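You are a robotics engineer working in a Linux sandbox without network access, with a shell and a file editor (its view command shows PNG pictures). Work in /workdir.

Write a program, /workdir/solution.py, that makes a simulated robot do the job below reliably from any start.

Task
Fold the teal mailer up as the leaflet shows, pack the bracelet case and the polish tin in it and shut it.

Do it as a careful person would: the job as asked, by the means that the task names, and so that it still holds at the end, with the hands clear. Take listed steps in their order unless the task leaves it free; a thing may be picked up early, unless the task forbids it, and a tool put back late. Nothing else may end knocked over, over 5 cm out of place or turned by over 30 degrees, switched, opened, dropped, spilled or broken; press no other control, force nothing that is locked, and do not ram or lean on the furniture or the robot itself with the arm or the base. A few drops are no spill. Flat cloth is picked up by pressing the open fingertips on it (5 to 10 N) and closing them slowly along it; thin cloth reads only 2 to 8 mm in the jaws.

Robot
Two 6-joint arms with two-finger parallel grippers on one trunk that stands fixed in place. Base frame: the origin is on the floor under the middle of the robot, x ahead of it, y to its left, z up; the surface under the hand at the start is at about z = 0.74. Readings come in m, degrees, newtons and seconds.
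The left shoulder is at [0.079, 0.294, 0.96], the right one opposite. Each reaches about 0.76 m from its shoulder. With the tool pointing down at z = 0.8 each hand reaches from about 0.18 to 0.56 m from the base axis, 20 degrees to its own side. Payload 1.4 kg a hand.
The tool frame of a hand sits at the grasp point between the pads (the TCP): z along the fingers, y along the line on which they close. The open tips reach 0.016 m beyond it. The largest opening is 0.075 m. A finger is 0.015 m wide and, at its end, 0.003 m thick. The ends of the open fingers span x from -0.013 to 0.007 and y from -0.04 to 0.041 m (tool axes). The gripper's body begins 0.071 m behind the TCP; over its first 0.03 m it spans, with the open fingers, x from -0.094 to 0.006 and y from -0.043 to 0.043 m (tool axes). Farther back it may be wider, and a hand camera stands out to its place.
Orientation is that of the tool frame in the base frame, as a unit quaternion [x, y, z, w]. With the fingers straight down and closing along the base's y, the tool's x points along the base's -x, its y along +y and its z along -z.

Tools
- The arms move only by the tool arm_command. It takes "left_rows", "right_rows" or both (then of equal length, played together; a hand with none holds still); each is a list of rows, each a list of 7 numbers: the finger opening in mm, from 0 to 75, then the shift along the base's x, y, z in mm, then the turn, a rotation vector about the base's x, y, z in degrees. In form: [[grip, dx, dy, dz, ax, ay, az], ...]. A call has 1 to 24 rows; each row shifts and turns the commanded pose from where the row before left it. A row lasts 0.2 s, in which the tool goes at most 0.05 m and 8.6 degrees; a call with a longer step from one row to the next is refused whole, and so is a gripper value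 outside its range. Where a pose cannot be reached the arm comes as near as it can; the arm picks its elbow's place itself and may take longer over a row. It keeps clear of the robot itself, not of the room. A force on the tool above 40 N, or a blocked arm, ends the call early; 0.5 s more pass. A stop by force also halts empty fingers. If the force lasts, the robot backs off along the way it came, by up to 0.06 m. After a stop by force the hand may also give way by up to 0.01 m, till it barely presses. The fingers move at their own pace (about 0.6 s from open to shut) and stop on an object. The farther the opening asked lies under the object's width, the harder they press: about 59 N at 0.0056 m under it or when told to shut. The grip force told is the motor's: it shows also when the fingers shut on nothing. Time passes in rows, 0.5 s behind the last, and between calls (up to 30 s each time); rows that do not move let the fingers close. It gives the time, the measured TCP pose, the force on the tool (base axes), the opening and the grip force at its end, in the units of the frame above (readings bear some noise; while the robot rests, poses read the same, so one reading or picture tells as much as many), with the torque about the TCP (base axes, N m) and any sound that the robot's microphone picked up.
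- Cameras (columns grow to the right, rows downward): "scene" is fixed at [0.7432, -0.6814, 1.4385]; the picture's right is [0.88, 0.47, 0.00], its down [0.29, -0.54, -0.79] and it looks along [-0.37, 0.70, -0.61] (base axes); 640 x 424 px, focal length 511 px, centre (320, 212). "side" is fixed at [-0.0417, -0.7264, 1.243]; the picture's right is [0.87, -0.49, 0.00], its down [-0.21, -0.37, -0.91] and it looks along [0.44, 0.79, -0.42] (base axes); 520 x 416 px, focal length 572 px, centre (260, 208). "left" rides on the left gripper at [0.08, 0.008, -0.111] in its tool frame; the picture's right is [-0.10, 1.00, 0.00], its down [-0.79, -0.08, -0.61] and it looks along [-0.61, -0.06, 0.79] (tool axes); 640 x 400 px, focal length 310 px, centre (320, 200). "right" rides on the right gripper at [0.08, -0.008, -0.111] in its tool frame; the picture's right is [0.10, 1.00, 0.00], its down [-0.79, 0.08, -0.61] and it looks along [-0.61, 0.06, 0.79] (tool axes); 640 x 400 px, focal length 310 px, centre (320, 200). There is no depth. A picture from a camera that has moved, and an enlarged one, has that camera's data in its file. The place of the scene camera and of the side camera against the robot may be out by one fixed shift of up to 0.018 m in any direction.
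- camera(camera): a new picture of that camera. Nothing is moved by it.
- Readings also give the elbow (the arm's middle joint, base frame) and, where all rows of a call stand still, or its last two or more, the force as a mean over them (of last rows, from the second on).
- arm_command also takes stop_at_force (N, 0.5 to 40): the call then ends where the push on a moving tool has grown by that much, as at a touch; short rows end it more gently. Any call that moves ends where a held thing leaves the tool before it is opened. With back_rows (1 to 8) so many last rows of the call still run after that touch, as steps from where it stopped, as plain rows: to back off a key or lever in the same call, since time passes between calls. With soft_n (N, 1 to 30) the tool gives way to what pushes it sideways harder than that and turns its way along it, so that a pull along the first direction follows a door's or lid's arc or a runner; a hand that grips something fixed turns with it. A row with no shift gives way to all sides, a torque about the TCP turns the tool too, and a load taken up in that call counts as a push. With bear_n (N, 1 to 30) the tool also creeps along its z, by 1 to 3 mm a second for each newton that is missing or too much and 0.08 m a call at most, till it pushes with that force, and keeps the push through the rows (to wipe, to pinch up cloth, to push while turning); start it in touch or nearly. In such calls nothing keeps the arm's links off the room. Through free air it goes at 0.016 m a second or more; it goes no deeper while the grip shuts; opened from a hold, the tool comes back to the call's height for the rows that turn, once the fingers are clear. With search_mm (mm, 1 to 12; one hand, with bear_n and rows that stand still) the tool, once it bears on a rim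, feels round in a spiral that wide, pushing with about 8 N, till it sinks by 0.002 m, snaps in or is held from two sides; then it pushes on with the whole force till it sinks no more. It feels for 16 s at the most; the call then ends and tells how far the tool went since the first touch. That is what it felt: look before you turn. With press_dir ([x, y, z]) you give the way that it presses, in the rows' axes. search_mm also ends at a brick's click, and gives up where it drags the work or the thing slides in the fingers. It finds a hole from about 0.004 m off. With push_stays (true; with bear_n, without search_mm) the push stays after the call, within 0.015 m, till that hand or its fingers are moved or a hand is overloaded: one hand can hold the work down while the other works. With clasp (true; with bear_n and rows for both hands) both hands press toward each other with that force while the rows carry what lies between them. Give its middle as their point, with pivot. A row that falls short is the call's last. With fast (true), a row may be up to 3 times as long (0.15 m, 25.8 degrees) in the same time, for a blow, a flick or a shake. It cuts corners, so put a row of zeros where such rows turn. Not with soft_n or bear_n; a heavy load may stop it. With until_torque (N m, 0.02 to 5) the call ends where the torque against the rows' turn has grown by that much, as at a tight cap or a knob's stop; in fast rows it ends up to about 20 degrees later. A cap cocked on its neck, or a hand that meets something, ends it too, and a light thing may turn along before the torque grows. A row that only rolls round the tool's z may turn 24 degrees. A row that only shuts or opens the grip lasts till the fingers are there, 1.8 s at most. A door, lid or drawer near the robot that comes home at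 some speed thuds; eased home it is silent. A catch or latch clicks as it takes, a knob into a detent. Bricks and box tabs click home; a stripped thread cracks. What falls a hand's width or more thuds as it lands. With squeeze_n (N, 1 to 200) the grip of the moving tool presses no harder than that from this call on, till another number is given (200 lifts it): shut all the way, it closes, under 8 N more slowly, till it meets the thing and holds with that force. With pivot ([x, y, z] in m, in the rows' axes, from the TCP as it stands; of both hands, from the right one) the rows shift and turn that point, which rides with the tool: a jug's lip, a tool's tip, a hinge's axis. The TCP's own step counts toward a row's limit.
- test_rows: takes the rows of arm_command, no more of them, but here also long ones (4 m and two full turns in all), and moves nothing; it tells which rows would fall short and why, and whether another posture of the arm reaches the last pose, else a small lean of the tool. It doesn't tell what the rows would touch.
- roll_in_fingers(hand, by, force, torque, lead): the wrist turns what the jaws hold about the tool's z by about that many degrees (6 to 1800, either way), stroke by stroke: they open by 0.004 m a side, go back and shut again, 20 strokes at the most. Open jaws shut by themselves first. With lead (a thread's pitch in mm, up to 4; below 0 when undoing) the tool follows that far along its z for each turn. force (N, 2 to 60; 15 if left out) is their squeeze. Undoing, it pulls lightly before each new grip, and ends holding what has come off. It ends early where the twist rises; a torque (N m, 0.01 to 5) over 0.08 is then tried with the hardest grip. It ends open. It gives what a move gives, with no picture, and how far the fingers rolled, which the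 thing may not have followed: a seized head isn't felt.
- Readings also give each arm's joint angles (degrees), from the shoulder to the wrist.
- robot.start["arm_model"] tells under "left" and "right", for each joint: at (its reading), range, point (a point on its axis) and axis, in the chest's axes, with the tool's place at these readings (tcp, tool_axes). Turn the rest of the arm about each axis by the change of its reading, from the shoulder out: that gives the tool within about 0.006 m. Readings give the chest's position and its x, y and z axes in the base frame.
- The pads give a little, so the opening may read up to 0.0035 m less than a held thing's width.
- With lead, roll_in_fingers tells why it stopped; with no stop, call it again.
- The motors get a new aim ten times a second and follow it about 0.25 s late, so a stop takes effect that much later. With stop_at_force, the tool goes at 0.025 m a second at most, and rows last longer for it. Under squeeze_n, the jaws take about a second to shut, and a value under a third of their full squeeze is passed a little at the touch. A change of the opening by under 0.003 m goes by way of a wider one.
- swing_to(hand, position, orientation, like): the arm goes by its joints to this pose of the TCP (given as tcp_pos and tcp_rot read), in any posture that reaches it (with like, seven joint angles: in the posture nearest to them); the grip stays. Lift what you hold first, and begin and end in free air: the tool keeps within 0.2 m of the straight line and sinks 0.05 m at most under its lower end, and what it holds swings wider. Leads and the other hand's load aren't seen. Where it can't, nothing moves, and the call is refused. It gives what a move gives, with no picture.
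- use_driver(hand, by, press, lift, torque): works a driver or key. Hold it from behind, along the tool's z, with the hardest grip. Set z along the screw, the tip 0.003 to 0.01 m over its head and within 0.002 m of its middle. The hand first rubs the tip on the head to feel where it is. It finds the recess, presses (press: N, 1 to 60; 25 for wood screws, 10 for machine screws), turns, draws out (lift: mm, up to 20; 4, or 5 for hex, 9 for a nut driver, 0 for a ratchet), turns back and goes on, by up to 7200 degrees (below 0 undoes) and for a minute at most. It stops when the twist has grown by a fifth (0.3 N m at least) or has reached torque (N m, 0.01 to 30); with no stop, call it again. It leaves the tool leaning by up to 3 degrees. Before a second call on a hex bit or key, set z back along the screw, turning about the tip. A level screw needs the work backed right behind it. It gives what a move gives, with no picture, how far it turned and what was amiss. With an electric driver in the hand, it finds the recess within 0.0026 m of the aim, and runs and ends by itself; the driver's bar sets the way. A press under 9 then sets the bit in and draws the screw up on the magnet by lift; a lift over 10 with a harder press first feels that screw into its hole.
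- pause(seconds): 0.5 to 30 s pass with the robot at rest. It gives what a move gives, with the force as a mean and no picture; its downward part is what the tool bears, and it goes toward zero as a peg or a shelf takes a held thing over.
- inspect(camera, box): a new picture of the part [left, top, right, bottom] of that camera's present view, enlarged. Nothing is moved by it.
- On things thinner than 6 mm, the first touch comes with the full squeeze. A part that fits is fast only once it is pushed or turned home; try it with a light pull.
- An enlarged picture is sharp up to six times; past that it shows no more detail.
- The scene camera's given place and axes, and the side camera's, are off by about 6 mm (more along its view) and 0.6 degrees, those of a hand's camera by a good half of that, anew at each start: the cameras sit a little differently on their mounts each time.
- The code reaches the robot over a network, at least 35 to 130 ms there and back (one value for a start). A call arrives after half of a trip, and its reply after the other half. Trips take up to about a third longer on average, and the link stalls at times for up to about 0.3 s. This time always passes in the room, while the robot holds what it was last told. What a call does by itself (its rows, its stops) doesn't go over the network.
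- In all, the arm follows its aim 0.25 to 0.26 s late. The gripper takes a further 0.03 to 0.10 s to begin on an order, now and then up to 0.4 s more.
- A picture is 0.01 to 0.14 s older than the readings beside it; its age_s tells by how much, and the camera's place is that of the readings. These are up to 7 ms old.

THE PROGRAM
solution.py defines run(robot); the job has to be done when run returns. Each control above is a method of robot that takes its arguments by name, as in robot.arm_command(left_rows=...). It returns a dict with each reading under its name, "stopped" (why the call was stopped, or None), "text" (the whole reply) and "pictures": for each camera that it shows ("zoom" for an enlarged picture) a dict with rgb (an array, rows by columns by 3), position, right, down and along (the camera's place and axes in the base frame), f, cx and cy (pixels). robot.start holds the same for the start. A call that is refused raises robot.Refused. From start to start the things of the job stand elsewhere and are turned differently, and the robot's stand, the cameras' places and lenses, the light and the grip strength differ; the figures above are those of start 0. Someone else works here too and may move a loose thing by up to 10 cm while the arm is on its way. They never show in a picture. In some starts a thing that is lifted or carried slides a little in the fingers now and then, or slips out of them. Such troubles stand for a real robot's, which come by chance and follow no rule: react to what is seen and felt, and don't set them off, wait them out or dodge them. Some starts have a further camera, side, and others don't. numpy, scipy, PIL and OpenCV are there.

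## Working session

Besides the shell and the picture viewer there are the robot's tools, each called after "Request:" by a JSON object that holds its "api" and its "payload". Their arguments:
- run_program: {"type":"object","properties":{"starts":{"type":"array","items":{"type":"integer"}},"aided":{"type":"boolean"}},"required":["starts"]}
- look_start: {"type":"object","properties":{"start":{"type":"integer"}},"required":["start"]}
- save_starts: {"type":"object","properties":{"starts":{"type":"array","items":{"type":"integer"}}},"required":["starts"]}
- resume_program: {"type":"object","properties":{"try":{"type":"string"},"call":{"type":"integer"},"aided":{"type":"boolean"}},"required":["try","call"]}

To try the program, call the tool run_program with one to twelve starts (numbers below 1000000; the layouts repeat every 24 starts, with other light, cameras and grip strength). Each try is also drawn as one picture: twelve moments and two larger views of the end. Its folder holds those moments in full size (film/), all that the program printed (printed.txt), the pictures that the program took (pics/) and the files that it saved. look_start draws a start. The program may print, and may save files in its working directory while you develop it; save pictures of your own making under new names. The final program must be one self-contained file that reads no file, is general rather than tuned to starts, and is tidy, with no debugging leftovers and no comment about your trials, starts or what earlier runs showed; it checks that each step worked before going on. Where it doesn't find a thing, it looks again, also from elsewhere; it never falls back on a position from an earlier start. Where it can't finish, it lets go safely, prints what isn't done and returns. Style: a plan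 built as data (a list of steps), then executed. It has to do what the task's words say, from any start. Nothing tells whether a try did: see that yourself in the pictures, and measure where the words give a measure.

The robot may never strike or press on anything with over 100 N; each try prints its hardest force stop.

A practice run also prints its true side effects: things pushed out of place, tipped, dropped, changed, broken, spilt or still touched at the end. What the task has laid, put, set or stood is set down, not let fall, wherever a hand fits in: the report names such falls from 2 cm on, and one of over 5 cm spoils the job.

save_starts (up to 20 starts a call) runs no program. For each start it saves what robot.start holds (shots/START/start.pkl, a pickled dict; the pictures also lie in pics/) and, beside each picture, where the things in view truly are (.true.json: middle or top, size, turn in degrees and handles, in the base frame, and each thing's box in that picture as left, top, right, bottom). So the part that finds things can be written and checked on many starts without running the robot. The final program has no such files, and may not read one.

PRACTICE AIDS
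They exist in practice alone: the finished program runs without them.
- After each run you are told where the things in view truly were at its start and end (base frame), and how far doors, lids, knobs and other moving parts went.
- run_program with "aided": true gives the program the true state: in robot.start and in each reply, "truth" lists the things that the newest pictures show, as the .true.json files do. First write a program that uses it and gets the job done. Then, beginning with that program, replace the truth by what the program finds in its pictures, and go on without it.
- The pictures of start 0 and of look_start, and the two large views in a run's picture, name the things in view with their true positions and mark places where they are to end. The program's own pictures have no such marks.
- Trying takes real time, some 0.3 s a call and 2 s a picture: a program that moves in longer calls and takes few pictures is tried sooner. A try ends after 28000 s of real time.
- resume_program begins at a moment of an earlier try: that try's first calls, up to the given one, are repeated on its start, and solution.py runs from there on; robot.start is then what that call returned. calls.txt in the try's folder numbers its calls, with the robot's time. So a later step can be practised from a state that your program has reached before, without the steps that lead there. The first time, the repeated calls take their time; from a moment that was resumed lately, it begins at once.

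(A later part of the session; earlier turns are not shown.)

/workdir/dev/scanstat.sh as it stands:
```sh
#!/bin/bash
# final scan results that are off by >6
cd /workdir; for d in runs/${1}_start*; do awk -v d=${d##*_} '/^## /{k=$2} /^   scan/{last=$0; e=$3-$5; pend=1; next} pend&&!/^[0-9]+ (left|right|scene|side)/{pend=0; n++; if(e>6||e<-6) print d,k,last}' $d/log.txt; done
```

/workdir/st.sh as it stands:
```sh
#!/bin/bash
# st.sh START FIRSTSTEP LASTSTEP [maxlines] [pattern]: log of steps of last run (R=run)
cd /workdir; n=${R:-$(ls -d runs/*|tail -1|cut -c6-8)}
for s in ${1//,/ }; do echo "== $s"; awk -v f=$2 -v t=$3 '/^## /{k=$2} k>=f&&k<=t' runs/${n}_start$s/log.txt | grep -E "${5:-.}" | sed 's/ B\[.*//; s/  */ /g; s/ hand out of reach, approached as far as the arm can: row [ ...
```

Request:
{"api": "run_program", "payload": {"starts": [9,10,11,14,16,17,18,19,20,23], "aided": true}}

```text
start 9: the program ran to its end; ended at 859 s after 611 calls; force stops 0; side effects: none; picture: runs/076_start9/film.png
truly, at the start (base frame, m): teal mailer middle [0.504, -0.074, 0.741], turned 18.0 degrees; bracelet case middle [0.656, 0.294, 0.748], turned 42.0 degrees; teal mailer inside top [0.504, -0.072, 0.742], turned 18.0 degrees; polish tin middle [0.496, -0.424, 0.748], turned -58.0 degrees; teal mailer lid flap middle [0.42, 0.181, 0.741], turned to -0.0 degrees (shut 90.0, open 0.0); copper face plate middle [0.5, -0.65, 0.747], turned -90.0 degrees; straight brass ray middle [0.392, -0.797, 0.745], turned 86.0 degrees; teal mailer left front ear middle [0.424, -0.196, 0.741], turned to -0.0 degrees (shut 90.0, open 0.0)
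truly, at the end (base frame, m): teal mailer wall top middle [0.42, -0.228, 0.798], turned to 89.0 degrees (shut 90.0, open 0.0); teal mailer front wall middle [0.42, -0.23, 0.77], turned to 89.5 degrees (shut 90.0, open 0.0); teal mailer lid flap middle [0.419, -0.221, 0.768], turned to 85.4 degrees (shut 90.0, open 0.0); teal mailer left lid wing middle [0.339, -0.166, 0.774], turned to 102.3 degrees (shut 90.0, open 0.0); teal mailer left side middle [0.331, -0.169, 0.77], turned to 91.0 degrees (shut 90.0, open 0.0); teal mailer lid middle [0.416, -0.16, 0.795], turned to 94.5 degrees (shut 90.0, open 0.0); teal mailer right lid wing middle [0.495, -0.159, 0.774], turned to 101.7 degrees (shut 90.0, open 0.0); teal mailer right side middle [0.503, -0.161, 0.77], turned to 89.9 degrees (shut 90.0, open 0.0); teal mailer back wall middle [0.414, -0.1, 0.77], turned to 88.0 degrees (shut 90.0, open 0.0); copper face plate middle [0.5, -0.65, 0.747], turned -90.0 degrees
truly, parts that move: teal mailer lid flap turns from 90 (shut) to 0 (open) degrees: -0 at the start, -0 to 119.1 on the way, 85.4 at the end; teal mailer left front ear turns from 90 (shut) to 0 (open) degrees: -0 at the start, -11.4 to 157 on the way, 89.6 at the end; teal mailer lid turns from 90 (shut) to 0 (open) degrees: -0 at the start, -0.7 to 94.8 on the way, 94.5 at the end; teal mailer left lid wing turns from 90 (shut) to 0 (open) degrees: 0 at the start, 0 to 172 on the way, 102.3 at the end; teal mailer left side turns from 90 (shut) to 0 (open) degrees: -0 at the start, -0.1 to 146.4 on the way, 91 at the end; teal mailer back wall turns from 90 (shut) to 0 (open) degrees: -0 at the start, -10.6 to 90.5 on the way, 88 at the end; teal mailer front wall turns from 90 (shut) to 0 (open)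 degrees: -0 at the start, -0 to 90.6 on the way, 89.5 at the end; teal mailer right lid wing turns from 90 (shut) to 0 (open) degrees: 0 at the start, 0 to 172 on the way, 101.7 at the end

start 10: the program ran to its end; ended at 972 s after 729 calls; force stops 0; side effects: none; picture: runs/076_start10/film.png
truly, at the start (base frame, m): teal mailer middle [0.444, 0.077, 0.741], turned -164.0 degrees; bracelet case middle [0.458, 0.427, 0.748], turned -10.0 degrees; teal mailer inside top [0.444, 0.076, 0.742], turned -164.0 degrees; polish tin middle [0.344, -0.245, 0.748], turned -66.0 degrees; teal mailer right back ear middle [0.359, -0.042, 0.741], turned to 0.0 degrees (shut 90.0, open 0.0); teal mailer right side middle [0.334, 0.046, 0.741], turned to -0.0 degrees (shut 90.0, open 0.0); teal mailer right lid wing middle [0.395, -0.13, 0.741], turned to 0.0 degrees (shut 90.0, open 0.0); teal mailer right front ear middle [0.309, 0.134, 0.741], turned to -0.0 degrees (shut 90.0, open 0.0); teal mailer back wall middle [0.469, -0.013, 0.741], turned to -0.0 degrees (shut 90.0, open 0.0); teal mailer lid middle [0.494, -0.099, 0.741], turned to -0.0 degrees (shut 90.0, open 0.0); teal mailer front wall middle [0.419, 0.167, 0.741], turned to -0.0 degrees (shut 90.0, open 0.0); teal mailer wall top middle [0.41, 0.197, 0.741], turned to -0.0 degrees (shut 90.0, open 0.0); teal mailer inner wall middle [0.402, 0.226, 0.741], turned to -0.0 degrees (shut 90.0, open 0.0); teal mailer lid flap middle [0.517, -0.181, 0.741], turned to -0.0 degrees (shut 90.0, open 0.0); teal mailer left back ear middle [0.579, 0.02, 0.741], turned to 0.0 degrees (shut 90.0, open 0.0); teal mailer left side middle [0.554, 0.108, 0.741], turned to -0.0 degrees (shut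 90.0, open 0.0)
truly, at the end (base frame, m): teal mailer middle [0.401, 0.136, 0.741], turned -179.0 degrees; teal mailer wall top middle [0.4, 0.199, 0.798], turned to 89.3 degrees (shut 90.0, open 0.0); teal mailer front wall middle [0.4, 0.201, 0.77], turned to 89.5 degrees (shut 90.0, open 0.0); teal mailer inner wall middle [0.4, 0.196, 0.77], turned to 90.3 degrees (shut 90.0, open 0.0); teal mailer lid middle [0.401, 0.131, 0.795], turned to 94.6 degrees (shut 90.0, open 0.0); teal mailer right lid wing middle [0.323, 0.132, 0.774], turned to 102.3 degrees (shut 90.0, open 0.0); teal mailer right side middle [0.315, 0.134, 0.77], turned to 89.6 degrees (shut 90.0, open 0.0); teal mailer left lid wing middle [0.481, 0.135, 0.774], turned to 98.2 degrees (shut 90.0, open 0.0); teal mailer left side middle [0.487, 0.138, 0.77], turned to 90.6 degrees (shut 90.0, open 0.0); teal mailer right back ear middle [0.346, 0.073, 0.769], turned to 89.5 degrees (shut 90.0, open 0.0); teal mailer back wall middle [0.403, 0.071, 0.77], turned to 88.1 degrees (shut 90.0, open 0.0); copper face plate middle [0.4, -0.6, 0.747], turned -90.0 degrees; straight brass ray middle [0.292, -0.747, 0.745], turned 86.0 degrees; wavy copper ray middle [0.342, -0.752, 0.745], turned 89.0 degrees; straight brass ray middle [0.395, -0.747, 0.745], turned 88.0 degrees
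truly, parts that move: teal mailer right back ear turns from 90 (shut) to 0 (open) degrees: 0 at the start, -9.7 to 146.7 on the way, 89.5 at the end; teal mailer right side turns from 90 (shut) to 0 (open) degrees: -0 at the start, -0 to 145.5 on the way, 89.6 at the end; teal mailer right lid wing turns from 90 (shut) to 0 (open) degrees: 0 at the start, 0 to 172 on the way, 102.3 at the end; teal mailer right front ear turns from 90 (shut) to 0 (open) degrees: -0 at the start, -9.5 to 152.1 on the way, 89.6 at the end; teal mailer back wall turns from 90 (shut) to 0 (open) degrees: -0 at the start, -10.9 to 90.4 on the way, 88.1 at the end; teal mailer lid turns from 90 (shut) to 0 (open) degrees: -0 at the start, -0.4 to 94.6 on the way, 94.6 at the end; teal mailer front wall turns from 90 (shut) to 0 (open) degrees: -0 at the start, -0.2 to 90.6 on the way, 89.5 at the end; teal mailer wall top turns from 90 (shut) to 0 (open) degrees: -0 at the start, -0 to 98.8 on the way, 89.3 at the end

start 11: the program ran to its end; ended at 927 s after 643 calls; force stops 0; side effects: none; picture: runs/076_start11/film.png
truly, at the start (base frame, m): teal mailer middle [0.44, 0.057, 0.741], turned 152.0 degrees; bracelet case middle [0.532, 0.421, 0.748], turned 91.0 degrees; teal mailer inside top [0.439, 0.056, 0.742], turned 152.0 degrees; polish tin middle [0.422, -0.312, 0.748], turned -91.0 degrees; teal mailer lid middle [0.354, -0.104, 0.741], turned to -0.0 degrees (shut 90.0, open 0.0); teal mailer right front ear middle [0.382, 0.192, 0.741], turned to -0.0 degrees (shut 90.0, open 0.0); teal mailer right lid wing middle [0.261, -0.058, 0.741], turned to 0.0 degrees (shut 90.0, open 0.0); teal mailer lid flap middle [0.314, -0.18, 0.741],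 turned to -0.0 degrees (shut 90.0, open 0.0); teal mailer right side middle [0.339, 0.111, 0.741], turned to -0.0 degrees (shut 90.0, open 0.0); teal mailer back wall middle [0.396, -0.025, 0.741], turned to -0.0 degrees (shut 90.0, open 0.0); teal mailer right back ear middle [0.296, 0.03, 0.741], turned to 0.0 degrees (shut 90.0, open 0.0); teal mailer left lid wing middle [0.444, -0.156, 0.741], turned to 0.0 degrees (shut 90.0, open 0.0); teal mailer front wall middle [0.484, 0.139, 0.741], turned to -0.0 degrees (shut 90.0, open 0.0); teal mailer wall top middle [0.498, 0.166, 0.741], turned to -0.0 degrees (shut 90.0, open 0.0); teal mailer inner wall middle [0.512, 0.193, 0.741], turned to -0.0 degrees (shut 90.0, open 0.0); teal mailer left back ear middle [0.498, -0.078, 0.741], turned to 0.0 degrees (shut 90.0, open 0.0)
truly, at the end (base frame, m): teal mailer middle [0.44, 0.122, 0.741], turned 180.0 degrees; teal mailer wall top middle [0.44, 0.184, 0.798], turned to 90.6 degrees (shut 90.0, open 0.0); teal mailer right front ear middle [0.383, 0.184, 0.77], turned to 89.6 degrees (shut 90.0, open 0.0); teal mailer front wall middle [0.44, 0.187, 0.77], turned to 89.5 degrees (shut 90.0, open 0.0); teal mailer inner wall middle [0.44, 0.182, 0.77], turned to 88.7 degrees (shut 90.0, open 0.0); teal mailer lid flap middle [0.44, 0.179, 0.768], turned to 86.4 degrees (shut 90.0, open 0.0); teal mailer right lid wing middle [0.362, 0.12, 0.774], turned to 102.5 degrees (shut 90.0, open 0.0); teal mailer right side middle [0.354, 0.122, 0.77], turned to 89.5 degrees (shut 90.0, open 0.0); teal mailer lid middle [0.44, 0.117, 0.795], turned to 93.6 degrees (shut 90.0, open 0.0); teal mailer left lid wing middle [0.521, 0.12, 0.774], turned to 94.9 degrees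 (shut 90.0, open 0.0); teal mailer left side middle [0.526, 0.122, 0.77], turned to 90.8 degrees (shut 90.0, open 0.0); teal mailer right back ear middle [0.383, 0.059, 0.769], turned to 89.6 degrees (shut 90.0, open 0.0); teal mailer back wall middle [0.44, 0.057, 0.77], turned to 88.9 degrees (shut 90.0, open 0.0); copper face plate middle [0.5, -0.6, 0.747], turned -90.0 degrees
truly, parts that move: teal mailer lid turns from 90 (shut) to 0 (open) degrees: -0 at the start, -0.7 to 93.6 on the way, 93.6 at the end; teal mailer right front ear turns from 90 (shut) to 0 (open) degrees: -0 at the start, -6.6 to 150.3 on the way, 89.6 at the end; teal mailer right lid wing turns from 90 (shut) to 0 (open) degrees: 0 at the start, 0 to 172 on the way, 102.5 at the end; teal mailer lid flap turns from 90 (shut) to 0 (open) degrees: -0 at the start, -0 to 111.8 on the way, 86.4 at the end; teal mailer right side turns from 90 (shut) to 0 (open) degrees: -0 at the start, -0 to 144 on the way, 89.5 at the end; teal mailer back wall turns from 90 (shut) to 0 (open) degrees: -0 at the start, -13.8 to 90.4 on the way, 88.9 at the end; teal mailer right back ear turns from 90 (shut) to 0 (open) degrees: 0 at the start, -6.7 to 156.8 on the way, 89.6 at the end; teal mailer left lid wing turns from 90 (shut) to 0 (open) degrees: 0 at the start, 0 to 172 on the way, 94.9 at the end

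start 14: the program ran to its end; ended at 860 s after 638 calls; force stops 0; side effects: none; picture: runs/076_start14/film.png
truly, at the start (base frame, m): teal mailer middle [0.472, 0.066, 0.741], turned -159.0 degrees; bracelet case middle [0.441, 0.301, 0.748], turned 9.0 degrees; teal mailer inside top [0.473, 0.065, 0.742], turned -159.0 degrees; polish tin middle [0.437, -0.324, 0.748], turned -73.0 degrees; teal mailer right back ear middle [0.398, -0.06, 0.741], turned to 0.0 degrees (shut 90.0, open 0.0); teal mailer right side middle [0.365, 0.026, 0.741], turned to -0.0 degrees (shut 90.0, open 0.0); teal mailer right lid wing middle [0.441, -0.145, 0.741], turned to 0.0 degrees (shut 90.0, open 0.0); teal mailer right front ear middle [0.333, 0.111, 0.741], turned to -0.0 degrees (shut 90.0, open 0.0); teal mailer back wall middle [0.505, -0.021, 0.741], turned to -0.0 degrees (shut 90.0, open 0.0); teal mailer inner wall middle [0.418, 0.211, 0.741], turned to -0.0 degrees (shut 90.0, open 0.0); teal mailer lid middle [0.537, -0.105, 0.741], turned to -0.0 degrees (shut 90.0, open 0.0); teal mailer front wall middle [0.439, 0.153, 0.741], turned to -0.0 degrees (shut 90.0, open 0.0); teal mailer wall top middle [0.429, 0.182, 0.741], turned to -0.0 degrees (shut 90.0, open 0.0); teal mailer lid flap middle [0.567, -0.184, 0.741], turned to -0.0 degrees (shut 90.0, open 0.0)
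truly, at the end (base frame, m): teal mailer wall top middle [0.428, 0.197, 0.798], turned to 89.8 degrees (shut 90.0, open 0.0); teal mailer front wall middle [0.428, 0.199, 0.77], turned to 89.5 degrees (shut 90.0, open 0.0); teal mailer inner wall middle [0.428, 0.194, 0.77], turned to 89.5 degrees (shut 90.0, open 0.0); teal mailer lid middle [0.432, 0.129, 0.795], turned to 94.7 degrees (shut 90.0, open 0.0); teal mailer right lid wing middle [0.354, 0.127, 0.774], turned to 102.4 degrees (shut 90.0, open 0.0); teal mailer right side middle [0.346, 0.13, 0.77], turned to 89.9 degrees (shut 90.0, open 0.0); teal mailer left lid wing middle [0.51, 0.135, 0.774], turned to 101.6 degrees (shut 90.0, open 0.0); teal mailer left side middle [0.517, 0.138, 0.77], turned to 90.4 degrees (shut 90.0, open 0.0); teal mailer back wall middle [0.435, 0.069, 0.77], turned to 88.1 degrees (shut 90.0, open 0.0); copper face plate middle [0.45, -0.65, 0.747], turned -90.0 degrees
truly, parts that move: teal mailer right back ear turns from 90 (shut) to 0 (open) degrees: 0 at the start, -10 to 159.9 on the way, 90.8 at the end; teal mailer right side turns from 90 (shut) to 0 (open) degrees: -0 at the start, -0.1 to 145.6 on the way, 89.9 at the end; teal mailer right lid wing turns from 90 (shut) to 0 (open) degrees: 0 at the start, 0 to 172 on the way, 102.4 at the end; teal mailer right front ear turns from 90 (shut) to 0 (open) degrees: -0 at the start, -9.8 to 157.9 on the way, 89.6 at the end; teal mailer back wall turns from 90 (shut) to 0 (open) degrees: -0 at the start, -10.5 to 90.5 on the way, 88.1 at the end; teal mailer inner wall turns from 90 (shut) to 0 (open) degrees: -0 at the start, -0 to 106.7 on the way, 89.5 at the end; teal mailer lid turns from 90 (shut) to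 0 (open) degrees: -0 at the start, -0.4 to 94.7 on the way, 94.7 at the end; teal mailer front wall turns from 90 (shut) to 0 (open) degrees: -0 at the start, -0.1 to 90.7 on the way, 89.5 at the end
solution.py:1378: RuntimeWarning: Mean of empty slice.
  log('   boxed', camera, shown[inside].mean() * 100, shown[around].mean() * 100, teal[inside & shown].mean() * 100, (teal & around & shown).sum() / inside.sum() * 100)  #dev
  ret = ret.dtype.type(ret / rcount)

start 16: the program ran to its end; ended at 969 s after 778 calls; force stops 1, the hardest at 40 N; side effects: none; picture: runs/076_start16/film.png
truly, at the start (base frame, m): teal mailer middle [0.415, 0.028, 0.741], turned 149.0 degrees; bracelet case middle [0.403, 0.366, 0.748], turned -160.0 degrees; teal mailer inside top [0.415, 0.027, 0.742], turned 149.0 degrees; polish tin middle [0.492, -0.329, 0.748], turned 142.0 degrees; teal mailer right side middle [0.317, 0.088, 0.741], turned to -0.0 degrees (shut 90.0, open 0.0); teal mailer right front ear middle [0.365, 0.166, 0.741], turned to -0.0 degrees (shut 90.0, open 0.0); teal mailer right back ear middle [0.27, 0.009, 0.741], turned to 0.0 degrees (shut 90.0, open 0.0); teal mailer front wall middle [0.464, 0.108, 0.741], turned to -0.0 degrees (shut 90.0, open 0.0); teal mailer wall top middle [0.48, 0.134, 0.741], turned to -0.0 degrees (shut 90.0, open 0.0); teal mailer back wall middle [0.367, -0.052, 0.741], turned to -0.0 degrees (shut 90.0, open 0.0); teal mailer inner wall middle [0.495, 0.16, 0.741], turned to -0.0 degrees (shut 90.0, open 0.0); teal mailer right lid wing middle [0.23, -0.077, 0.741], turned to 0.0 degrees (shut 90.0, open 0.0); teal mailer lid flap middle [0.276, -0.201, 0.741], turned to -0.0 degrees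 (shut 90.0, open 0.0); teal mailer lid middle [0.32, -0.128, 0.741], turned to -0.0 degrees (shut 90.0, open 0.0); teal mailer left side middle [0.513, -0.031, 0.741], turned to -0.0 degrees (shut 90.0, open 0.0); teal mailer left front ear middle [0.56, 0.047, 0.741], turned to -0.0 degrees (shut 90.0, open 0.0)
truly, at the end (base frame, m): teal mailer middle [0.367, 0.191, 0.741], turned -179.0 degrees; bracelet case middle [0.388, 0.166, 0.75], turned 176.0 degrees; teal mailer wall top middle [0.366, 0.254, 0.798], turned to 88.2 degrees (shut 90.0, open 0.0); teal mailer lid flap middle [0.366, 0.247, 0.789], turned to 93.3 degrees (shut 90.0, open 0.0); teal mailer front wall middle [0.366, 0.256, 0.77], turned to 89.5 degrees (shut 90.0, open 0.0); teal mailer inner wall middle [0.366, 0.251, 0.77], turned to 91.0 degrees (shut 90.0, open 0.0); teal mailer lid middle [0.367, 0.185, 0.806], turned to 85.0 degrees (shut 90.0, open 0.0); teal mailer right lid wing middle [0.289, 0.19, 0.786], turned to 102.0 degrees (shut 90.0, open 0.0); teal mailer right side middle [0.281, 0.19, 0.77], turned to 89.2 degrees (shut 90.0, open 0.0); teal mailer left lid wing middle [0.45, 0.192, 0.785], turned to 88.1 degrees (shut 90.0, open 0.0); teal mailer left side middle [0.454, 0.192, 0.77], turned to 89.1 degrees (shut 90.0, open 0.0); teal mailer right back ear middle [0.311, 0.128, 0.77], turned to 89.5 degrees (shut 90.0, open 0.0); teal mailer back wall middle [0.368, 0.126, 0.77], turned to 87.5 degrees (shut 90.0, open 0.0); teal mailer left back ear middle [0.425, 0.13, 0.77], turned to 89.8 degrees (shut 90.0, open 0.0); copper face plate middle [0.45, -0.65, 0.747], turned -90.0 degrees
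truly, parts that move: teal mailer right side turns from 90 (shut) to 0 (open) degrees: -0 at the start, -0 to 143.8 on the way, 89.2 at the end; teal mailer right front ear turns from 90 (shut) to 0 (open) degrees: -0 at the start, -6.4 to 145.2 on the way, 89.6 at the end; teal mailer right back ear turns from 90 (shut) to 0 (open) degrees: 0 at the start, -6.5 to 154.6 on the way, 89.5 at the end; teal mailer front wall turns from 90 (shut) to 0 (open) degrees: -0 at the start, -1.5 to 91.2 on the way, 89.5 at the end; teal mailer wall top turns from 90 (shut) to 0 (open) degrees: -0 at the start, -0 to 102.4 on the way, 88.2 at the end; teal mailer back wall turns from 90 (shut) to 0 (open) degrees: -0 at the start, -10.9 to 90.6 on the way, 87.5 at the end; teal mailer inner wall turns from 90 (shut) to 0 (open) degrees: -0 at the start, -0 to 100.8 on the way, 91 at the end; teal mailer right lid wing turns from 90 (shut) to 0 (open) degrees: 0 at the start, 0 to 172 on the way, 102 at the end

start 17: the program ran to its end; ended at 955 s after 790 calls; force stops 0; side effects: none; picture: runs/076_start17/film.png
truly, at the start (base frame, m): teal mailer middle [0.461, -0.088, 0.741], turned 179.0 degrees; bracelet case middle [0.386, 0.277, 0.748], turned -88.0 degrees; teal mailer inside top [0.461, -0.089, 0.742], turned 179.0 degrees; polish tin middle [0.333, -0.488, 0.748], turned -179.0 degrees; teal mailer right lid wing middle [0.353, -0.272, 0.741], turned to 0.0 degrees (shut 90.0, open 0.0); teal mailer lid middle [0.457, -0.271, 0.741], turned to -0.0 degrees (shut 90.0, open 0.0); teal mailer right back ear middle [0.345, -0.177, 0.741], turned to 0.0 degrees (shut 90.0, open 0.0); teal mailer lid flap middle [0.455, -0.356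, 0.741], turned to -0.0 degrees (shut 90.0, open 0.0); teal mailer right front ear middle [0.349, 0.006, 0.741], turned to -0.0 degrees (shut 90.0, open 0.0); teal mailer back wall middle [0.459, -0.181, 0.741], turned to -0.0 degrees (shut 90.0, open 0.0); teal mailer right side middle [0.346, -0.086, 0.741], turned to -0.0 degrees (shut 90.0, open 0.0); teal mailer left lid wing middle [0.561, -0.277, 0.741], turned to 0.0 degrees (shut 90.0, open 0.0); teal mailer front wall middle [0.463, 0.005, 0.741], turned to -0.0 degrees (shut 90.0, open 0.0); teal mailer wall top middle [0.464, 0.036, 0.741], turned to -0.0 degrees (shut 90.0, open 0.0); teal mailer inner wall middle [0.465, 0.066, 0.741], turned to -0.0 degrees (shut 90.0, open 0.0); teal mailer left back ear middle [0.573, -0.182, 0.741], turned to 0.0 degrees (shut 90.0, open 0.0)
truly, at the end (base frame, m): teal mailer middle [0.407, 0.332, 0.741], turned -175.0 degrees; bracelet case middle [0.412, 0.304, 0.75], turned -175.0 degrees; teal mailer inside top [0.407, 0.331, 0.742], turned -175.0 degrees; polish tin middle [0.405, 0.359, 0.75], turned 153.0 degrees; teal mailer wall top middle [0.401, 0.394, 0.798], turned to 91.5 degrees (shut 90.0, open 0.0); teal mailer right side middle [0.321, 0.324, 0.77], turned to 89.3 degrees (shut 90.0, open 0.0); teal mailer right back ear middle [0.355, 0.263, 0.77], turned to 86.1 degrees (shut 90.0, open 0.0); teal mailer inner wall middle [0.401, 0.391, 0.77], turned to 87.8 degrees (shut 90.0, open 0.0); teal mailer front wall middle [0.401, 0.396, 0.77], turned to 89.5 degrees (shut 90.0, open 0.0); teal mailer back wall middle [0.414, 0.245, 0.758], turned to 36.8 degrees (shut 90.0, open 0.0); teal mailer left front ear middle [0.457, 0.399, 0.769],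 turned to 89.6 degrees (shut 90.0, open 0.0); teal mailer left back ear middle [0.468, 0.275, 0.769], turned to 90.2 degrees (shut 90.0, open 0.0); teal mailer left side middle [0.492, 0.339, 0.77], turned to 90.1 degrees (shut 90.0, open 0.0); teal mailer right lid wing middle [0.344, 0.153, 0.802], turned to 102.4 degrees (shut 90.0, open 0.0); teal mailer lid middle [0.422, 0.161, 0.781], turned to -31.6 degrees (shut 90.0, open 0.0); teal mailer left lid wing middle [0.501, 0.167, 0.802], turned to 99.1 degrees (shut 90.0, open 0.0)
truly, parts that move: teal mailer right lid wing turns from 90 (shut) to 0 (open) degrees: 0 at the start, 0 to 172 on the way, 102.4 at the end; teal mailer lid turns from 90 (shut) to 0 (open) degrees: -0 at the start, -63.9 to 28.1 on the way, -31.6 at the end; teal mailer right back ear turns from 90 (shut) to 0 (open) degrees: 0 at the start, -6.4 to 143.7 on the way, 86.1 at the end; teal mailer lid flap turns from 90 (shut) to 0 (open) degrees: -0 at the start, -0 to 134.1 on the way, 73.3 at the end; teal mailer right front ear turns from 90 (shut) to 0 (open) degrees: -0 at the start, -6.4 to 147 on the way, 89.6 at the end; teal mailer back wall turns from 90 (shut) to 0 (open) degrees: -0 at the start, -10.8 to 90.5 on the way, 36.8 at the end; teal mailer right side turns from 90 (shut) to 0 (open) degrees: -0 at the start, -0.1 to 143.5 on the way, 89.3 at the end; teal mailer left lid wing turns from 90 (shut) to 0 (open) degrees: 0 at the start, 0 to 167.7 on the way, 99.1 at the end
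FAILED 27 press the lid shut the mailer does not look as it should

start 18: the program ran to its end; ended at 855 s after 628 calls; force stops 0; side effects: none; picture: runs/076_start18/film.png
truly, at the start (base frame, m): teal mailer middle [0.34, 0.12, 0.741], turned 167.0 degrees; bracelet case middle [0.352, 0.353, 0.748], turned 166.0 degrees; teal mailer inside top [0.339, 0.119, 0.742], turned 167.0 degrees; polish tin middle [0.365, -0.271, 0.748], turned -178.0 degrees; teal mailer lid middle [0.299, -0.058, 0.741], turned to -0.0 degrees (shut 90.0, open 0.0); teal mailer front wall middle [0.36, 0.211, 0.741], turned to -0.0 degrees (shut 90.0, open 0.0); teal mailer wall top middle [0.367, 0.241, 0.741], turned to -0.0 degrees (shut 90.0, open 0.0); teal mailer right lid wing middle [0.197, -0.038, 0.741], turned to 0.0 degrees (shut 90.0, open 0.0); teal mailer inner wall middle [0.374, 0.271, 0.741], turned to -0.0 degrees (shut 90.0, open 0.0); teal mailer right front ear middle [0.248, 0.235, 0.741], turned to -0.0 degrees (shut 90.0, open 0.0); teal mailer lid flap middle [0.28, -0.141, 0.741], turned to -0.0 degrees (shut 90.0, open 0.0); teal mailer back wall middle [0.319, 0.03, 0.741], turned to -0.0 degrees (shut 90.0, open 0.0); teal mailer right back ear middle [0.208, 0.056, 0.741], turned to 0.0 degrees (shut 90.0, open 0.0); teal mailer right side middle [0.228, 0.146, 0.741], turned to -0.0 degrees (shut 90.0, open 0.0); teal mailer left lid wing middle [0.4, -0.084, 0.741], turned to 0.0 degrees (shut 90.0, open 0.0); teal mailer left front ear middle [0.471, 0.184, 0.741], turned to -0.0 degrees (shut 90.0, open 0.0)
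truly, at the end (base frame, m): teal mailer wall top middle [0.392, 0.205, 0.798], turned to 92.0 degrees (shut 90.0, open 0.0); teal mailer front wall middle [0.392, 0.207, 0.77], turned to 89.5 degrees (shut 90.0, open 0.0); teal mailer inner wall middle [0.392, 0.202, 0.77], turned to 87.3 degrees (shut 90.0, open 0.0); teal mailer lid flap middle [0.392, 0.199, 0.768], turned to 85.1 degrees (shut 90.0, open 0.0); teal mailer lid middle [0.393, 0.137, 0.795], turned to 94.8 degrees (shut 90.0, open 0.0); teal mailer right lid wing middle [0.315, 0.139, 0.774], turned to 102.2 degrees (shut 90.0, open 0.0); teal mailer right side middle [0.307, 0.142, 0.77], turned to 89.9 degrees (shut 90.0, open 0.0); teal mailer left lid wing middle [0.472, 0.14, 0.774], turned to 99.6 degrees (shut 90.0, open 0.0); teal mailer left side middle [0.478, 0.143, 0.77], turned to 91.0 degrees (shut 90.0, open 0.0); teal mailer right back ear middle [0.336, 0.079, 0.769], turned to 89.5 degrees (shut 90.0, open 0.0); teal mailer back wall middle [0.393, 0.077, 0.77], turned to 88.1 degrees (shut 90.0, open 0.0); copper face plate middle [0.35, -0.6, 0.747], turned -90.0 degrees; leaflet middle [0.678, 0.079, 0.873], turned -91.0 degrees
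truly, parts that move: teal mailer lid turns from 90 (shut) to 0 (open) degrees: -0 at the start, -0.5 to 94.8 on the way, 94.8 at the end; teal mailer front wall turns from 90 (shut) to 0 (open) degrees: -0 at the start, -0.2 to 90.9 on the way, 89.5 at the end; teal mailer wall top turns from 90 (shut) to 0 (open) degrees: -0 at the start, -0 to 102.7 on the way, 92 at the end; teal mailer right lid wing turns from 90 (shut) to 0 (open) degrees: 0 at the start, 0 to 172 on the way, 102.2 at the end; teal mailer inner wall turns from 90 (shut) to 0 (open) degrees: -0 at the start, -0.1 to 106.2 on the way, 87.3 at the end; teal mailer right front ear turns from 90 (shut) to 0 (open) degrees: -0 at the start, -6.4 to 155.3 on the way, 89.6 at the end; teal mailer lid flap turns from 90 (shut) to 0 (open) degrees: -0 at the start, -0 to 116.5 on the way, 85.1 at the end; teal mailer back wall turns from 90 (shut) to 0 (open) degrees: -0 at the start, -10.8 to 90.4 on the way, 88.1 at the end

start 19: the program ran to its end; ended at 874 s after 645 calls; force stops 0; side effects: none; picture: runs/076_start19/film.png
truly, at the start (base frame, m): teal mailer middle [0.336, -0.018, 0.741], turned 28.0 degrees; bracelet case middle [0.529, 0.441, 0.748], turned -48.0 degrees; teal mailer inside top [0.336, -0.017, 0.742], turned 28.0 degrees; polish tin middle [0.295, -0.328, 0.748], turned 140.0 degrees; teal mailer right lid wing middle [0.342, 0.195, 0.741], turned to 0.0 degrees (shut 90.0, open 0.0); teal mailer front wall middle [0.38, -0.1, 0.741], turned to -0.0 degrees (shut 90.0, open 0.0); teal mailer left front ear middle [0.278, -0.152, 0.741], turned to -0.0 degrees (shut 90.0, open 0.0); teal mailer wall top middle [0.394, -0.128, 0.741],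 turned to -0.0 degrees (shut 90.0, open 0.0); teal mailer left side middle [0.235, -0.071, 0.741], turned to -0.0 degrees (shut 90.0, open 0.0); teal mailer right back ear middle [0.395, 0.116, 0.741], turned to 0.0 degrees (shut 90.0, open 0.0); teal mailer lid middle [0.252, 0.144, 0.741], turned to -0.0 degrees (shut 90.0, open 0.0); teal mailer inner wall middle [0.408, -0.155, 0.741], turned to -0.0 degrees (shut 90.0, open 0.0); teal mailer back wall middle [0.293, 0.065, 0.741], turned to -0.0 degrees (shut 90.0, open 0.0); teal mailer lid flap middle [0.212, 0.219, 0.741], turned to 0.0 degrees (shut 90.0, open 0.0); teal mailer left back ear middle [0.193, 0.01, 0.741], turned to 0.0 degrees (shut 90.0, open 0.0); teal mailer right front ear middle [0.48, -0.046, 0.741], turned to -0.0 degrees (shut 90.0, open 0.0)
truly, at the end (base frame, m): teal mailer middle [0.396, -0.134, 0.741], turned 0.0 degrees; teal mailer wall top middle [0.395, -0.197, 0.798], turned to 94.4 degrees (shut 90.0, open 0.0); teal mailer front wall middle [0.395, -0.199, 0.77], turned to 89.6 degrees (shut 90.0, open 0.0); teal mailer inner wall middle [0.395, -0.194, 0.77], turned to 84.8 degrees (shut 90.0, open 0.0); teal mailer lid flap middle [0.395, -0.19, 0.768], turned to 85.3 degrees (shut 90.0, open 0.0); teal mailer lid middle [0.396, -0.128, 0.795], turned to 94.6 degrees (shut 90.0, open 0.0); teal mailer left lid wing middle [0.318, -0.13, 0.774], turned to 102.2 degrees (shut 90.0, open 0.0); teal mailer left side middle [0.31, -0.133, 0.77], turned to 90.6 degrees (shut 90.0, open 0.0); teal mailer right side middle [0.482, -0.135, 0.77], turned to 89.7 degrees (shut 90.0, open 0.0); teal mailer left back ear middle [0.34, -0.071, 0.769], turned to 89.6 degrees (shut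 90.0, open 0.0); teal mailer back wall middle [0.396, -0.068, 0.77], turned to 88.0 degrees (shut 90.0, open 0.0); copper face plate middle [0.4, -0.6, 0.747], turned -90.0 degrees
truly, parts that move: teal mailer right lid wing turns from 90 (shut) to 0 (open) degrees: 0 at the start, 0 to 172 on the way, 99 at the end; teal mailer front wall turns from 90 (shut) to 0 (open) degrees: -0 at the start, -0.1 to 90.5 on the way, 89.6 at the end; teal mailer left front ear turns from 90 (shut) to 0 (open) degrees: -0 at the start, -12.8 to 153.8 on the way, 89.6 at the end; teal mailer wall top turns from 90 (shut) to 0 (open) degrees: -0 at the start, -0 to 102.8 on the way, 94.4 at the end; teal mailer left side turns from 90 (shut) to 0 (open) degrees: -0 at the start, -0 to 147.1 on the way, 90.6 at the end; teal mailer right back ear turns from 90 (shut) to 0 (open) degrees: 0 at the start, -3.1 to 153.5 on the way, 89.5 at the end; teal mailer lid turns from 90 (shut) to 0 (open) degrees: -0 at the start, -1 to 94.6 on the way, 94.6 at the end; teal mailer inner wall turns from 90 (shut) to 0 (open) degrees: -0 at the start, -0 to 104.9 on the way, 84.8 at the end

start 20: the program ran to its end; ended at 879 s after 636 calls; force stops 0; side effects: none; picture: runs/076_start20/film.png
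truly, at the start (base frame, m): teal mailer middle [0.469, 0.075, 0.741], turned 174.0 degrees; bracelet case middle [0.567, 0.364, 0.748], turned 168.0 degrees; teal mailer inside top [0.469, 0.074, 0.742], turned 174.0 degrees; polish tin middle [0.384, -0.29, 0.748], turned 31.0 degrees; teal mailer right lid wing middle [0.347, -0.1, 0.741], turned to 0.0 degrees (shut 90.0, open 0.0); teal mailer right back ear middle [0.346, -0.005, 0.741], turned to 0.0 degrees (shut 90.0, open 0.0); teal mailer lid middle [0.451, -0.107, 0.741], turned to -0.0 degrees (shut 90.0, open 0.0); teal mailer right side middle [0.355, 0.086, 0.741], turned to -0.0 degrees (shut 90.0, open 0.0); teal mailer lid flap middle [0.442, -0.192, 0.741], turned to -0.0 degrees (shut 90.0, open 0.0); teal mailer back wall middle [0.46, -0.018, 0.741], turned to -0.0 degrees (shut 90.0, open 0.0); teal mailer right front ear middle [0.364, 0.178, 0.741], turned to -0.0 degrees (shut 90.0, open 0.0); teal mailer left lid wing middle [0.554, -0.12, 0.741], turned to 0.0 degrees (shut 90.0, open 0.0); teal mailer left back ear middle [0.574, -0.027, 0.741], turned to 0.0 degrees (shut 90.0, open 0.0); teal mailer inner wall middle [0.484, 0.229, 0.741], turned to -0.0 degrees (shut 90.0, open 0.0); teal mailer front wall middle [0.478, 0.168, 0.741], turned to -0.0 degrees (shut 90.0, open 0.0); teal mailer wall top middle [0.481, 0.199, 0.741], turned to -0.0 degrees (shut 90.0, open 0.0)
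truly, at the end (base frame, m): teal mailer wall top middle [0.431, 0.195, 0.798], turned to 90.1 degrees (shut 90.0, open 0.0); teal mailer front wall middle [0.431, 0.197, 0.77], turned to 89.5 degrees (shut 90.0, open 0.0); teal mailer inner wall middle [0.431, 0.192, 0.77], turned to 89.1 degrees (shut 90.0, open 0.0); teal mailer right lid wing middle [0.349, 0.134, 0.774], turned to 102.3 degrees (shut 90.0, open 0.0); teal mailer right side middle [0.341, 0.138, 0.77], turned to 90.1 degrees (shut 90.0, open 0.0); teal mailer lid middle [0.426, 0.127, 0.795], turned to 94.6 degrees (shut 90.0, open 0.0); teal mailer right back ear middle [0.366, 0.074, 0.769], turned to 89.5 degrees (shut 90.0, open 0.0); teal mailer left side middle [0.512, 0.127, 0.77], turned to 90.4 degrees (shut 90.0, open 0.0); teal mailer back wall middle [0.422, 0.067, 0.77], turned to 88.1 degrees (shut 90.0, open 0.0); copper face plate middle [0.5, -0.65, 0.747], turned -90.0 degrees
truly, parts that move: teal mailer right lid wing turns from 90 (shut) to 0 (open) degrees: 0 at the start, 0 to 172 on the way, 102.3 at the end; teal mailer right back ear turns from 90 (shut) to 0 (open) degrees: 0 at the start, -10.1 to 155.2 on the way, 89.5 at the end; teal mailer lid turns from 90 (shut) to 0 (open) degrees: -0 at the start, -0.5 to 94.8 on the way, 94.6 at the end; teal mailer right side turns from 90 (shut) to 0 (open) degrees: -0 at the start, -0 to 145.7 on the way, 90.1 at the end; teal mailer lid flap turns from 90 (shut) to 0 (open) degrees: -0 at the start, -0 to 116.5 on the way, 85.3 at the end; teal mailer back wall turns from 90 (shut) to 0 (open) degrees: -0 at the start, -11.1 to 90.4 on the way, 88.1 at the end; teal mailer right front ear turns from 90 (shut) to 0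 (open) degrees: -0 at the start, -9.8 to 145.5 on the way, 89.6 at the end; teal mailer left lid wing turns from 90 (shut) to 0 (open) degrees: 0 at the start, 0 to 172 on the way, 100.6 at the end
solution.py:1378: RuntimeWarning: Mean of empty slice.
  log('   boxed', camera, shown[inside].mean() * 100, shown[around].mean() * 100, teal[inside & shown].mean() * 100, (teal & around & shown).sum() / inside.sum() * 100)  #dev
  ret = ret.dtype.type(ret / rcount)

start 23: the program ran to its end; ended at 889 s after 654 calls; force stops 0; side effects: none; picture: runs/076_start23/film.png
truly, at the start (base frame, m): teal mailer middle [0.421, -0.035, 0.741], turned 151.0 degrees; bracelet case middle [0.535, 0.297, 0.748], turned -132.0 degrees; teal mailer inside top [0.42, -0.036, 0.742], turned 151.0 degrees; polish tin middle [0.511, -0.408, 0.748], turned 36.0 degrees; teal mailer right front ear middle [0.365, 0.1, 0.741], turned to -0.0 degrees (shut 90.0, open 0.0); teal mailer right side middle [0.321, 0.02, 0.741], turned to -0.0 degrees (shut 90.0, open 0.0); teal mailer front wall middle [0.466, 0.047, 0.741], turned to -0.0 degrees (shut 90.0, open 0.0); teal mailer right back ear middle [0.277, -0.06, 0.741], turned to 0.0 degrees (shut 90.0, open 0.0); teal mailer wall top middle [0.481, 0.074, 0.741], turned to -0.0 degrees (shut 90.0, open 0.0); teal mailer inner wall middle [0.496, 0.101, 0.741], turned to -0.0 degrees (shut 90.0, open 0.0); teal mailer back wall middle [0.376, -0.116, 0.741], turned to -0.0 degrees (shut 90.0, open 0.0); teal mailer right lid wing middle [0.24, -0.148, 0.741], turned to 0.0 degrees (shut 90.0, open 0.0); teal mailer left front ear middle [0.565, -0.01, 0.741], turned to -0.0 degrees (shut 90.0, open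 0.0); teal mailer left side middle [0.521, -0.09, 0.741], turned to -0.0 degrees (shut 90.0, open 0.0); teal mailer lid flap middle [0.292, -0.27, 0.741], turned to -0.0 degrees (shut 90.0, open 0.0); teal mailer lid middle [0.333, -0.195, 0.741], turned to -0.0 degrees (shut 90.0, open 0.0)
truly, at the end (base frame, m): teal mailer middle [0.425, 0.152, 0.741], turned -179.0 degrees; teal mailer wall top middle [0.424, 0.215, 0.798], turned to 90.9 degrees (shut 90.0, open 0.0); teal mailer front wall middle [0.424, 0.217, 0.77], turned to 89.5 degrees (shut 90.0, open 0.0); teal mailer inner wall middle [0.424, 0.212, 0.77], turned to 88.3 degrees (shut 90.0, open 0.0); teal mailer right lid wing middle [0.347, 0.148, 0.774], turned to 102.2 degrees (shut 90.0, open 0.0); teal mailer right side middle [0.339, 0.151, 0.77], turned to 90.5 degrees (shut 90.0, open 0.0); teal mailer lid middle [0.425, 0.147, 0.795], turned to 94.8 degrees (shut 90.0, open 0.0); teal mailer left lid wing middle [0.503, 0.15, 0.774], turned to 100.4 degrees (shut 90.0, open 0.0); teal mailer left side middle [0.51, 0.153, 0.77], turned to 90.3 degrees (shut 90.0, open 0.0); teal mailer back wall middle [0.425, 0.087, 0.77], turned to 88.1 degrees (shut 90.0, open 0.0); teal mailer left back ear middle [0.482, 0.091, 0.769], turned to 89.5 degrees (shut 90.0, open 0.0); leaflet middle [0.755, -0.197, 0.873], turned -88.0 degrees
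truly, parts that move: teal mailer right front ear turns from 90 (shut) to 0 (open) degrees: -0 at the start, -5.6 to 157.5 on the way, 89.6 at the end; teal mailer right side turns from 90 (shut) to 0 (open) degrees: -0 at the start, -0 to 142.6 on the way, 90.5 at the end; teal mailer front wall turns from 90 (shut) to 0 (open) degrees: -0 at the start, -0.2 to 91.2 on the way, 89.5 at the end; teal mailer right back ear turns from 90 (shut) to 0 (open) degrees: 0 at the start, -5.8 to 157.7 on the way, 89.6 at the end; teal mailer wall top turns from 90 (shut) to 0 (open) degrees: -0 at the start, -0 to 102 on the way, 90.9 at the end; teal mailer inner wall turns from 90 (shut) to 0 (open) degrees: -0 at the start, -0.1 to 102.6 on the way, 88.3 at the end; teal mailer back wall turns from 90 (shut) to 0 (open) degrees: -0 at the start, -10.7 to 90.5 on the way, 88.1 at the end; teal mailer right lid wing turns from 90 (shut) to 0 (open) degrees: 0 at the start, 0 to 172 on the way, 102.2 at the end
```

```bash
cd /workdir; ./st.sh 17 21 26 48 '.' | grep -vE "thing|saved|in hand"; dev/scanstat.sh 076;  for d in runs/076_start*; do grep -E "^##|!!" $d/log.txt | awk -v d=${d##*_} '/^##/{k=$2;next}{print d,k,$0}' | cut -c1-120 | head -6; done
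```

```text
== 17
## 21 lift the back wall t=633
458 left 0.84 nw=103/103~3
466 >> hoisted nbe=87 bw=49 tilt 49 F [ 0 -2 5] tip [83 37 79] w 1.1
471 left 0.91 nbe=84/83~0
 scan bw 17.5 true 19.2 margin 73.9
## 22 fold the flap t=655
476 right 0.92 bw=19/17~0
480 >> under F [0 0 1] tip [ 15 271 12] w 0.2
491 >> peak flap=106 bw=17 tilt 17 F [-1 1 1] tip [ 14 232 36] w 0.2
498 right 0.89
 scan flap 57.5 true 60.7 margin 33.6
## 23 fold the back wall up t=694
503 right 0.92 flap=61/61~1
509 >> up lid=27 bw=81 iw=88 nbe=89 wt=92 tilt 5 F [2 6 3] tip [ -1 32 169] w 0.0
513 scene 0.56 lid=10/8~4 nbe=85/83~0
## 24 pack the bracelet case t=724
526 left 0.59 bw=28/47~2
533 >> set F [ 1 -1 3] tip [-3 27 7] w 41.6
537 left 0.65 bw=28/48~2 lid=10/6~3 fbe=89/93~0
## 25 pack the polish tin t=747
551 left 0.89 bw=28/48~2 lid=10/6~3
558 >> set F [-0 0 -1] tip [ -0 -32 4] w 50.2
562 left 0.81 bw=28/48~2 lid=10/5~3
## 26 lead the lid over and tuck the flap in t=773
565 left 0.46 bw=28/47~2
569 right 0.00
570 scene 0.51
571 right 0.00
574 >> a47 lid=-21 flap=91 bw=90 F [ 3 5 14] tip [ -4 42 121] w 75.0
580 >> cradle lid=-62 flap=130 nbe=90 F [-2 3 1] tip [-0 42 65] w 75.0
 trim [12.3 -4 -3.9] [ 0.3 -2.2 3.1]
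582 left 0.00 bw=59/89~2 lid=-29/60~5 flap=99/61~4 nbe=88/84~0
583 scene 0.00 bw=59/89~2 lid=-29/60~5 flap=99/61~4 nbe=88/84~0
584 side 0.00 bw=59/89~2 lid=-29/60~5 flap=99/61~4 nbe=88/84~0
 search 0.1 [-45 578 292]
start19 14    scan fw 55.0 true 48.3 margin 8.3
start20 3    scan ns 12.5 true 19.0 margin 7.3
start20 20    scan nw 7.5 true 21.1 margin 0.3
start20 20    scan nw 12.5 true 21.1 margin 1.6
start9 3    scan ns 12.5 true 20.2 margin 7.6
start9 20    scan nw 12.5 true 21.2 margin 7.3
start10 25 !! trouble the fingers do not hold the polish tin
start16 24 !! trouble the bracelet case is not where it was seen
start16 24 !! trouble the fingers do not hold the bracelet case
start16 24 !! trouble stopped in row 2 (left hand): the force on the tool passed its limit at 40 N (the readings are fro
start17 26 !! trouble the mailer does not look as it should
start17 27 !! trouble the mailer does not look as it should
start17 27 !! FAILED 27 press the lid shut the mailer does not look as it should
```

```bash
cd /workdir; ./st.sh 16 24 27 70 '##|>>|!!|shapes|  \[|thing|search|in hand|boxed'
```

```text
== 16
## 24 pack the bracelet case t=762
 thing bra 0.87 [425 348] err [ 22 -18 0] tilt 0
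 thing bra 0.87 [427 347] err [ 24 -19 0] tilt 0
 in hand 0.4 [39.7 0.7 0 ] 41.5
569 >> set fs=89 tilt 26 F [ 1 -3 18] tip [-63 31 54] w 41.5
 search 0.6 [ 0 442 120]
 shapes [46.4]
 thing bra 0.79 [483 101] err [ 17 -20 -32] tilt 30
 thing bra 0.80 [530 31] err [ 64 -90 -32] tilt 30
 thing bra 0.44 [550 88] err [ 84 -33 -32] tilt 30
 thing bra 0.70 [565 102] err [ 96 -20 -32] tilt 30
 thing bra 0.73 [628 85] err [159 -37 -32] tilt 30
!! trouble the bracelet case is not where it was seen
 shapes [0]
 search 0.7 [ 9 350 148]
 shapes [44.6]
 shapes [238.4]
 thing bra 0.88 [379 129] err [ 12 -12 -2] tilt 0
 thing bra 0.88 [384 127] err [ 17 -14 -2] tilt 0
 thing bra 0.88 [386 126] err [ 19 -15 -2] tilt 0
!! trouble the fingers do not hold the bracelet case
 [627] stopped in row 3 (left hand): the held thing left the tool; the commanded pose is now the measured one
 shapes [162.9]
 shapes [249.6]
 thing bra 0.87 [379 131] err [ 13 -12 -2] tilt 0
 thing bra 0.88 [383 129] err [ 17 -14 -2] tilt 0
 thing bra 0.88 [384 129] err [ 18 -14 -2] tilt 0
 in hand 0.4 [39.7 -0.2 0 ] 41.3
665 >> set bw=35 tilt 24 F [ 1 -3 28] tip [-61 30 53] w 41.3
 [666] stopped in row 2 (left hand): the force on the tool passed its limit at 40 N (the readings are from after the stop); the commanded pose is now 
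!! trouble stopped in row 2 (left hand): the force on the tool passed its limit at 40 N (the readings are from after the stop); the commanded pose is 
 shapes [156.7]
 shapes [242.4]
## 25 pack the polish tin t=870
 thing pol 0.83 [398 438] err [ 31 -14 0] tilt 0
 thing pol 0.84 [399 438] err [ 32 -14 0] tilt 0
 in hand 0.8 [-3.6 -0.6 0 ] 49.8
701 >> set F [1 1 0] tip [ -1 -30 3] w 49.8
 thing pol 0.77 [377 174] err [ 16 -15 -2] tilt 0
## 26 lead the lid over and tuck the flap in t=895
715 >> a47 lid=38 bw=90 fbe=90 F [4 3 2] tip [-4 46 89] w 74.9
721 >> cradle lid=56 fw=87 F [2 2 1] tip [ 1 40 65] w 74.9
730 >> bent flap=115 lid=47 F [ 3 -3 -1] tip [ 2 -52 67] w 0.0
732 >> in3 flap=124 lid=45 F [-1 -4 -1] tip [ 0 -48 70] w 0.0
734 >> in5 F [ 0 -5 -1] tip [ -1 -52 69] w 0.0
736 >> in7 flap=117 lid=50 F [-1 -6 -1] tip [ -3 -60 65] w 0.0
738 >> in8 flap=114 lid=52 F [ -1 -10 -2] tip [ -3 -63 64] w 0.0
740 >> in9 flap=109 lid=54 F [ -2 -13 -2] tip [ -4 -70 62] w 0.0
742 >> in10 F [ -2 -16 -3] tip [ -4 -69 62] w 0.0
744 >> in11 F [ -3 -16 -2] tip [ -4 -69 62] w 0.0
747 >> off lid=83 flap=94 F [-5 -4 1] tip [-5 30 49] w 75.1
 shapes [238.4 236.4]
755 >> down bw=90 lid=81 flap=97 F [-3 -1 4] tip [-8 27 46] w 75.0
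759 >> free lid=83 flap=94 bw=87 
 shapes [261.9 243.7 0 0 ]
## 27 press the lid shut t=949
767 >> home flap=97 bw=90 F [ 1 -1 24] tip [ -0 -54 76] w 0.1
 shapes [257.5 245.5 0 0 ]
 boxed left 99.1 59.9 90.2 0.0
776 >> end 
 boxed scene 100.0 99.7 96.4 0.0
 boxed side 100.0 81.5 95.9 0.3
```

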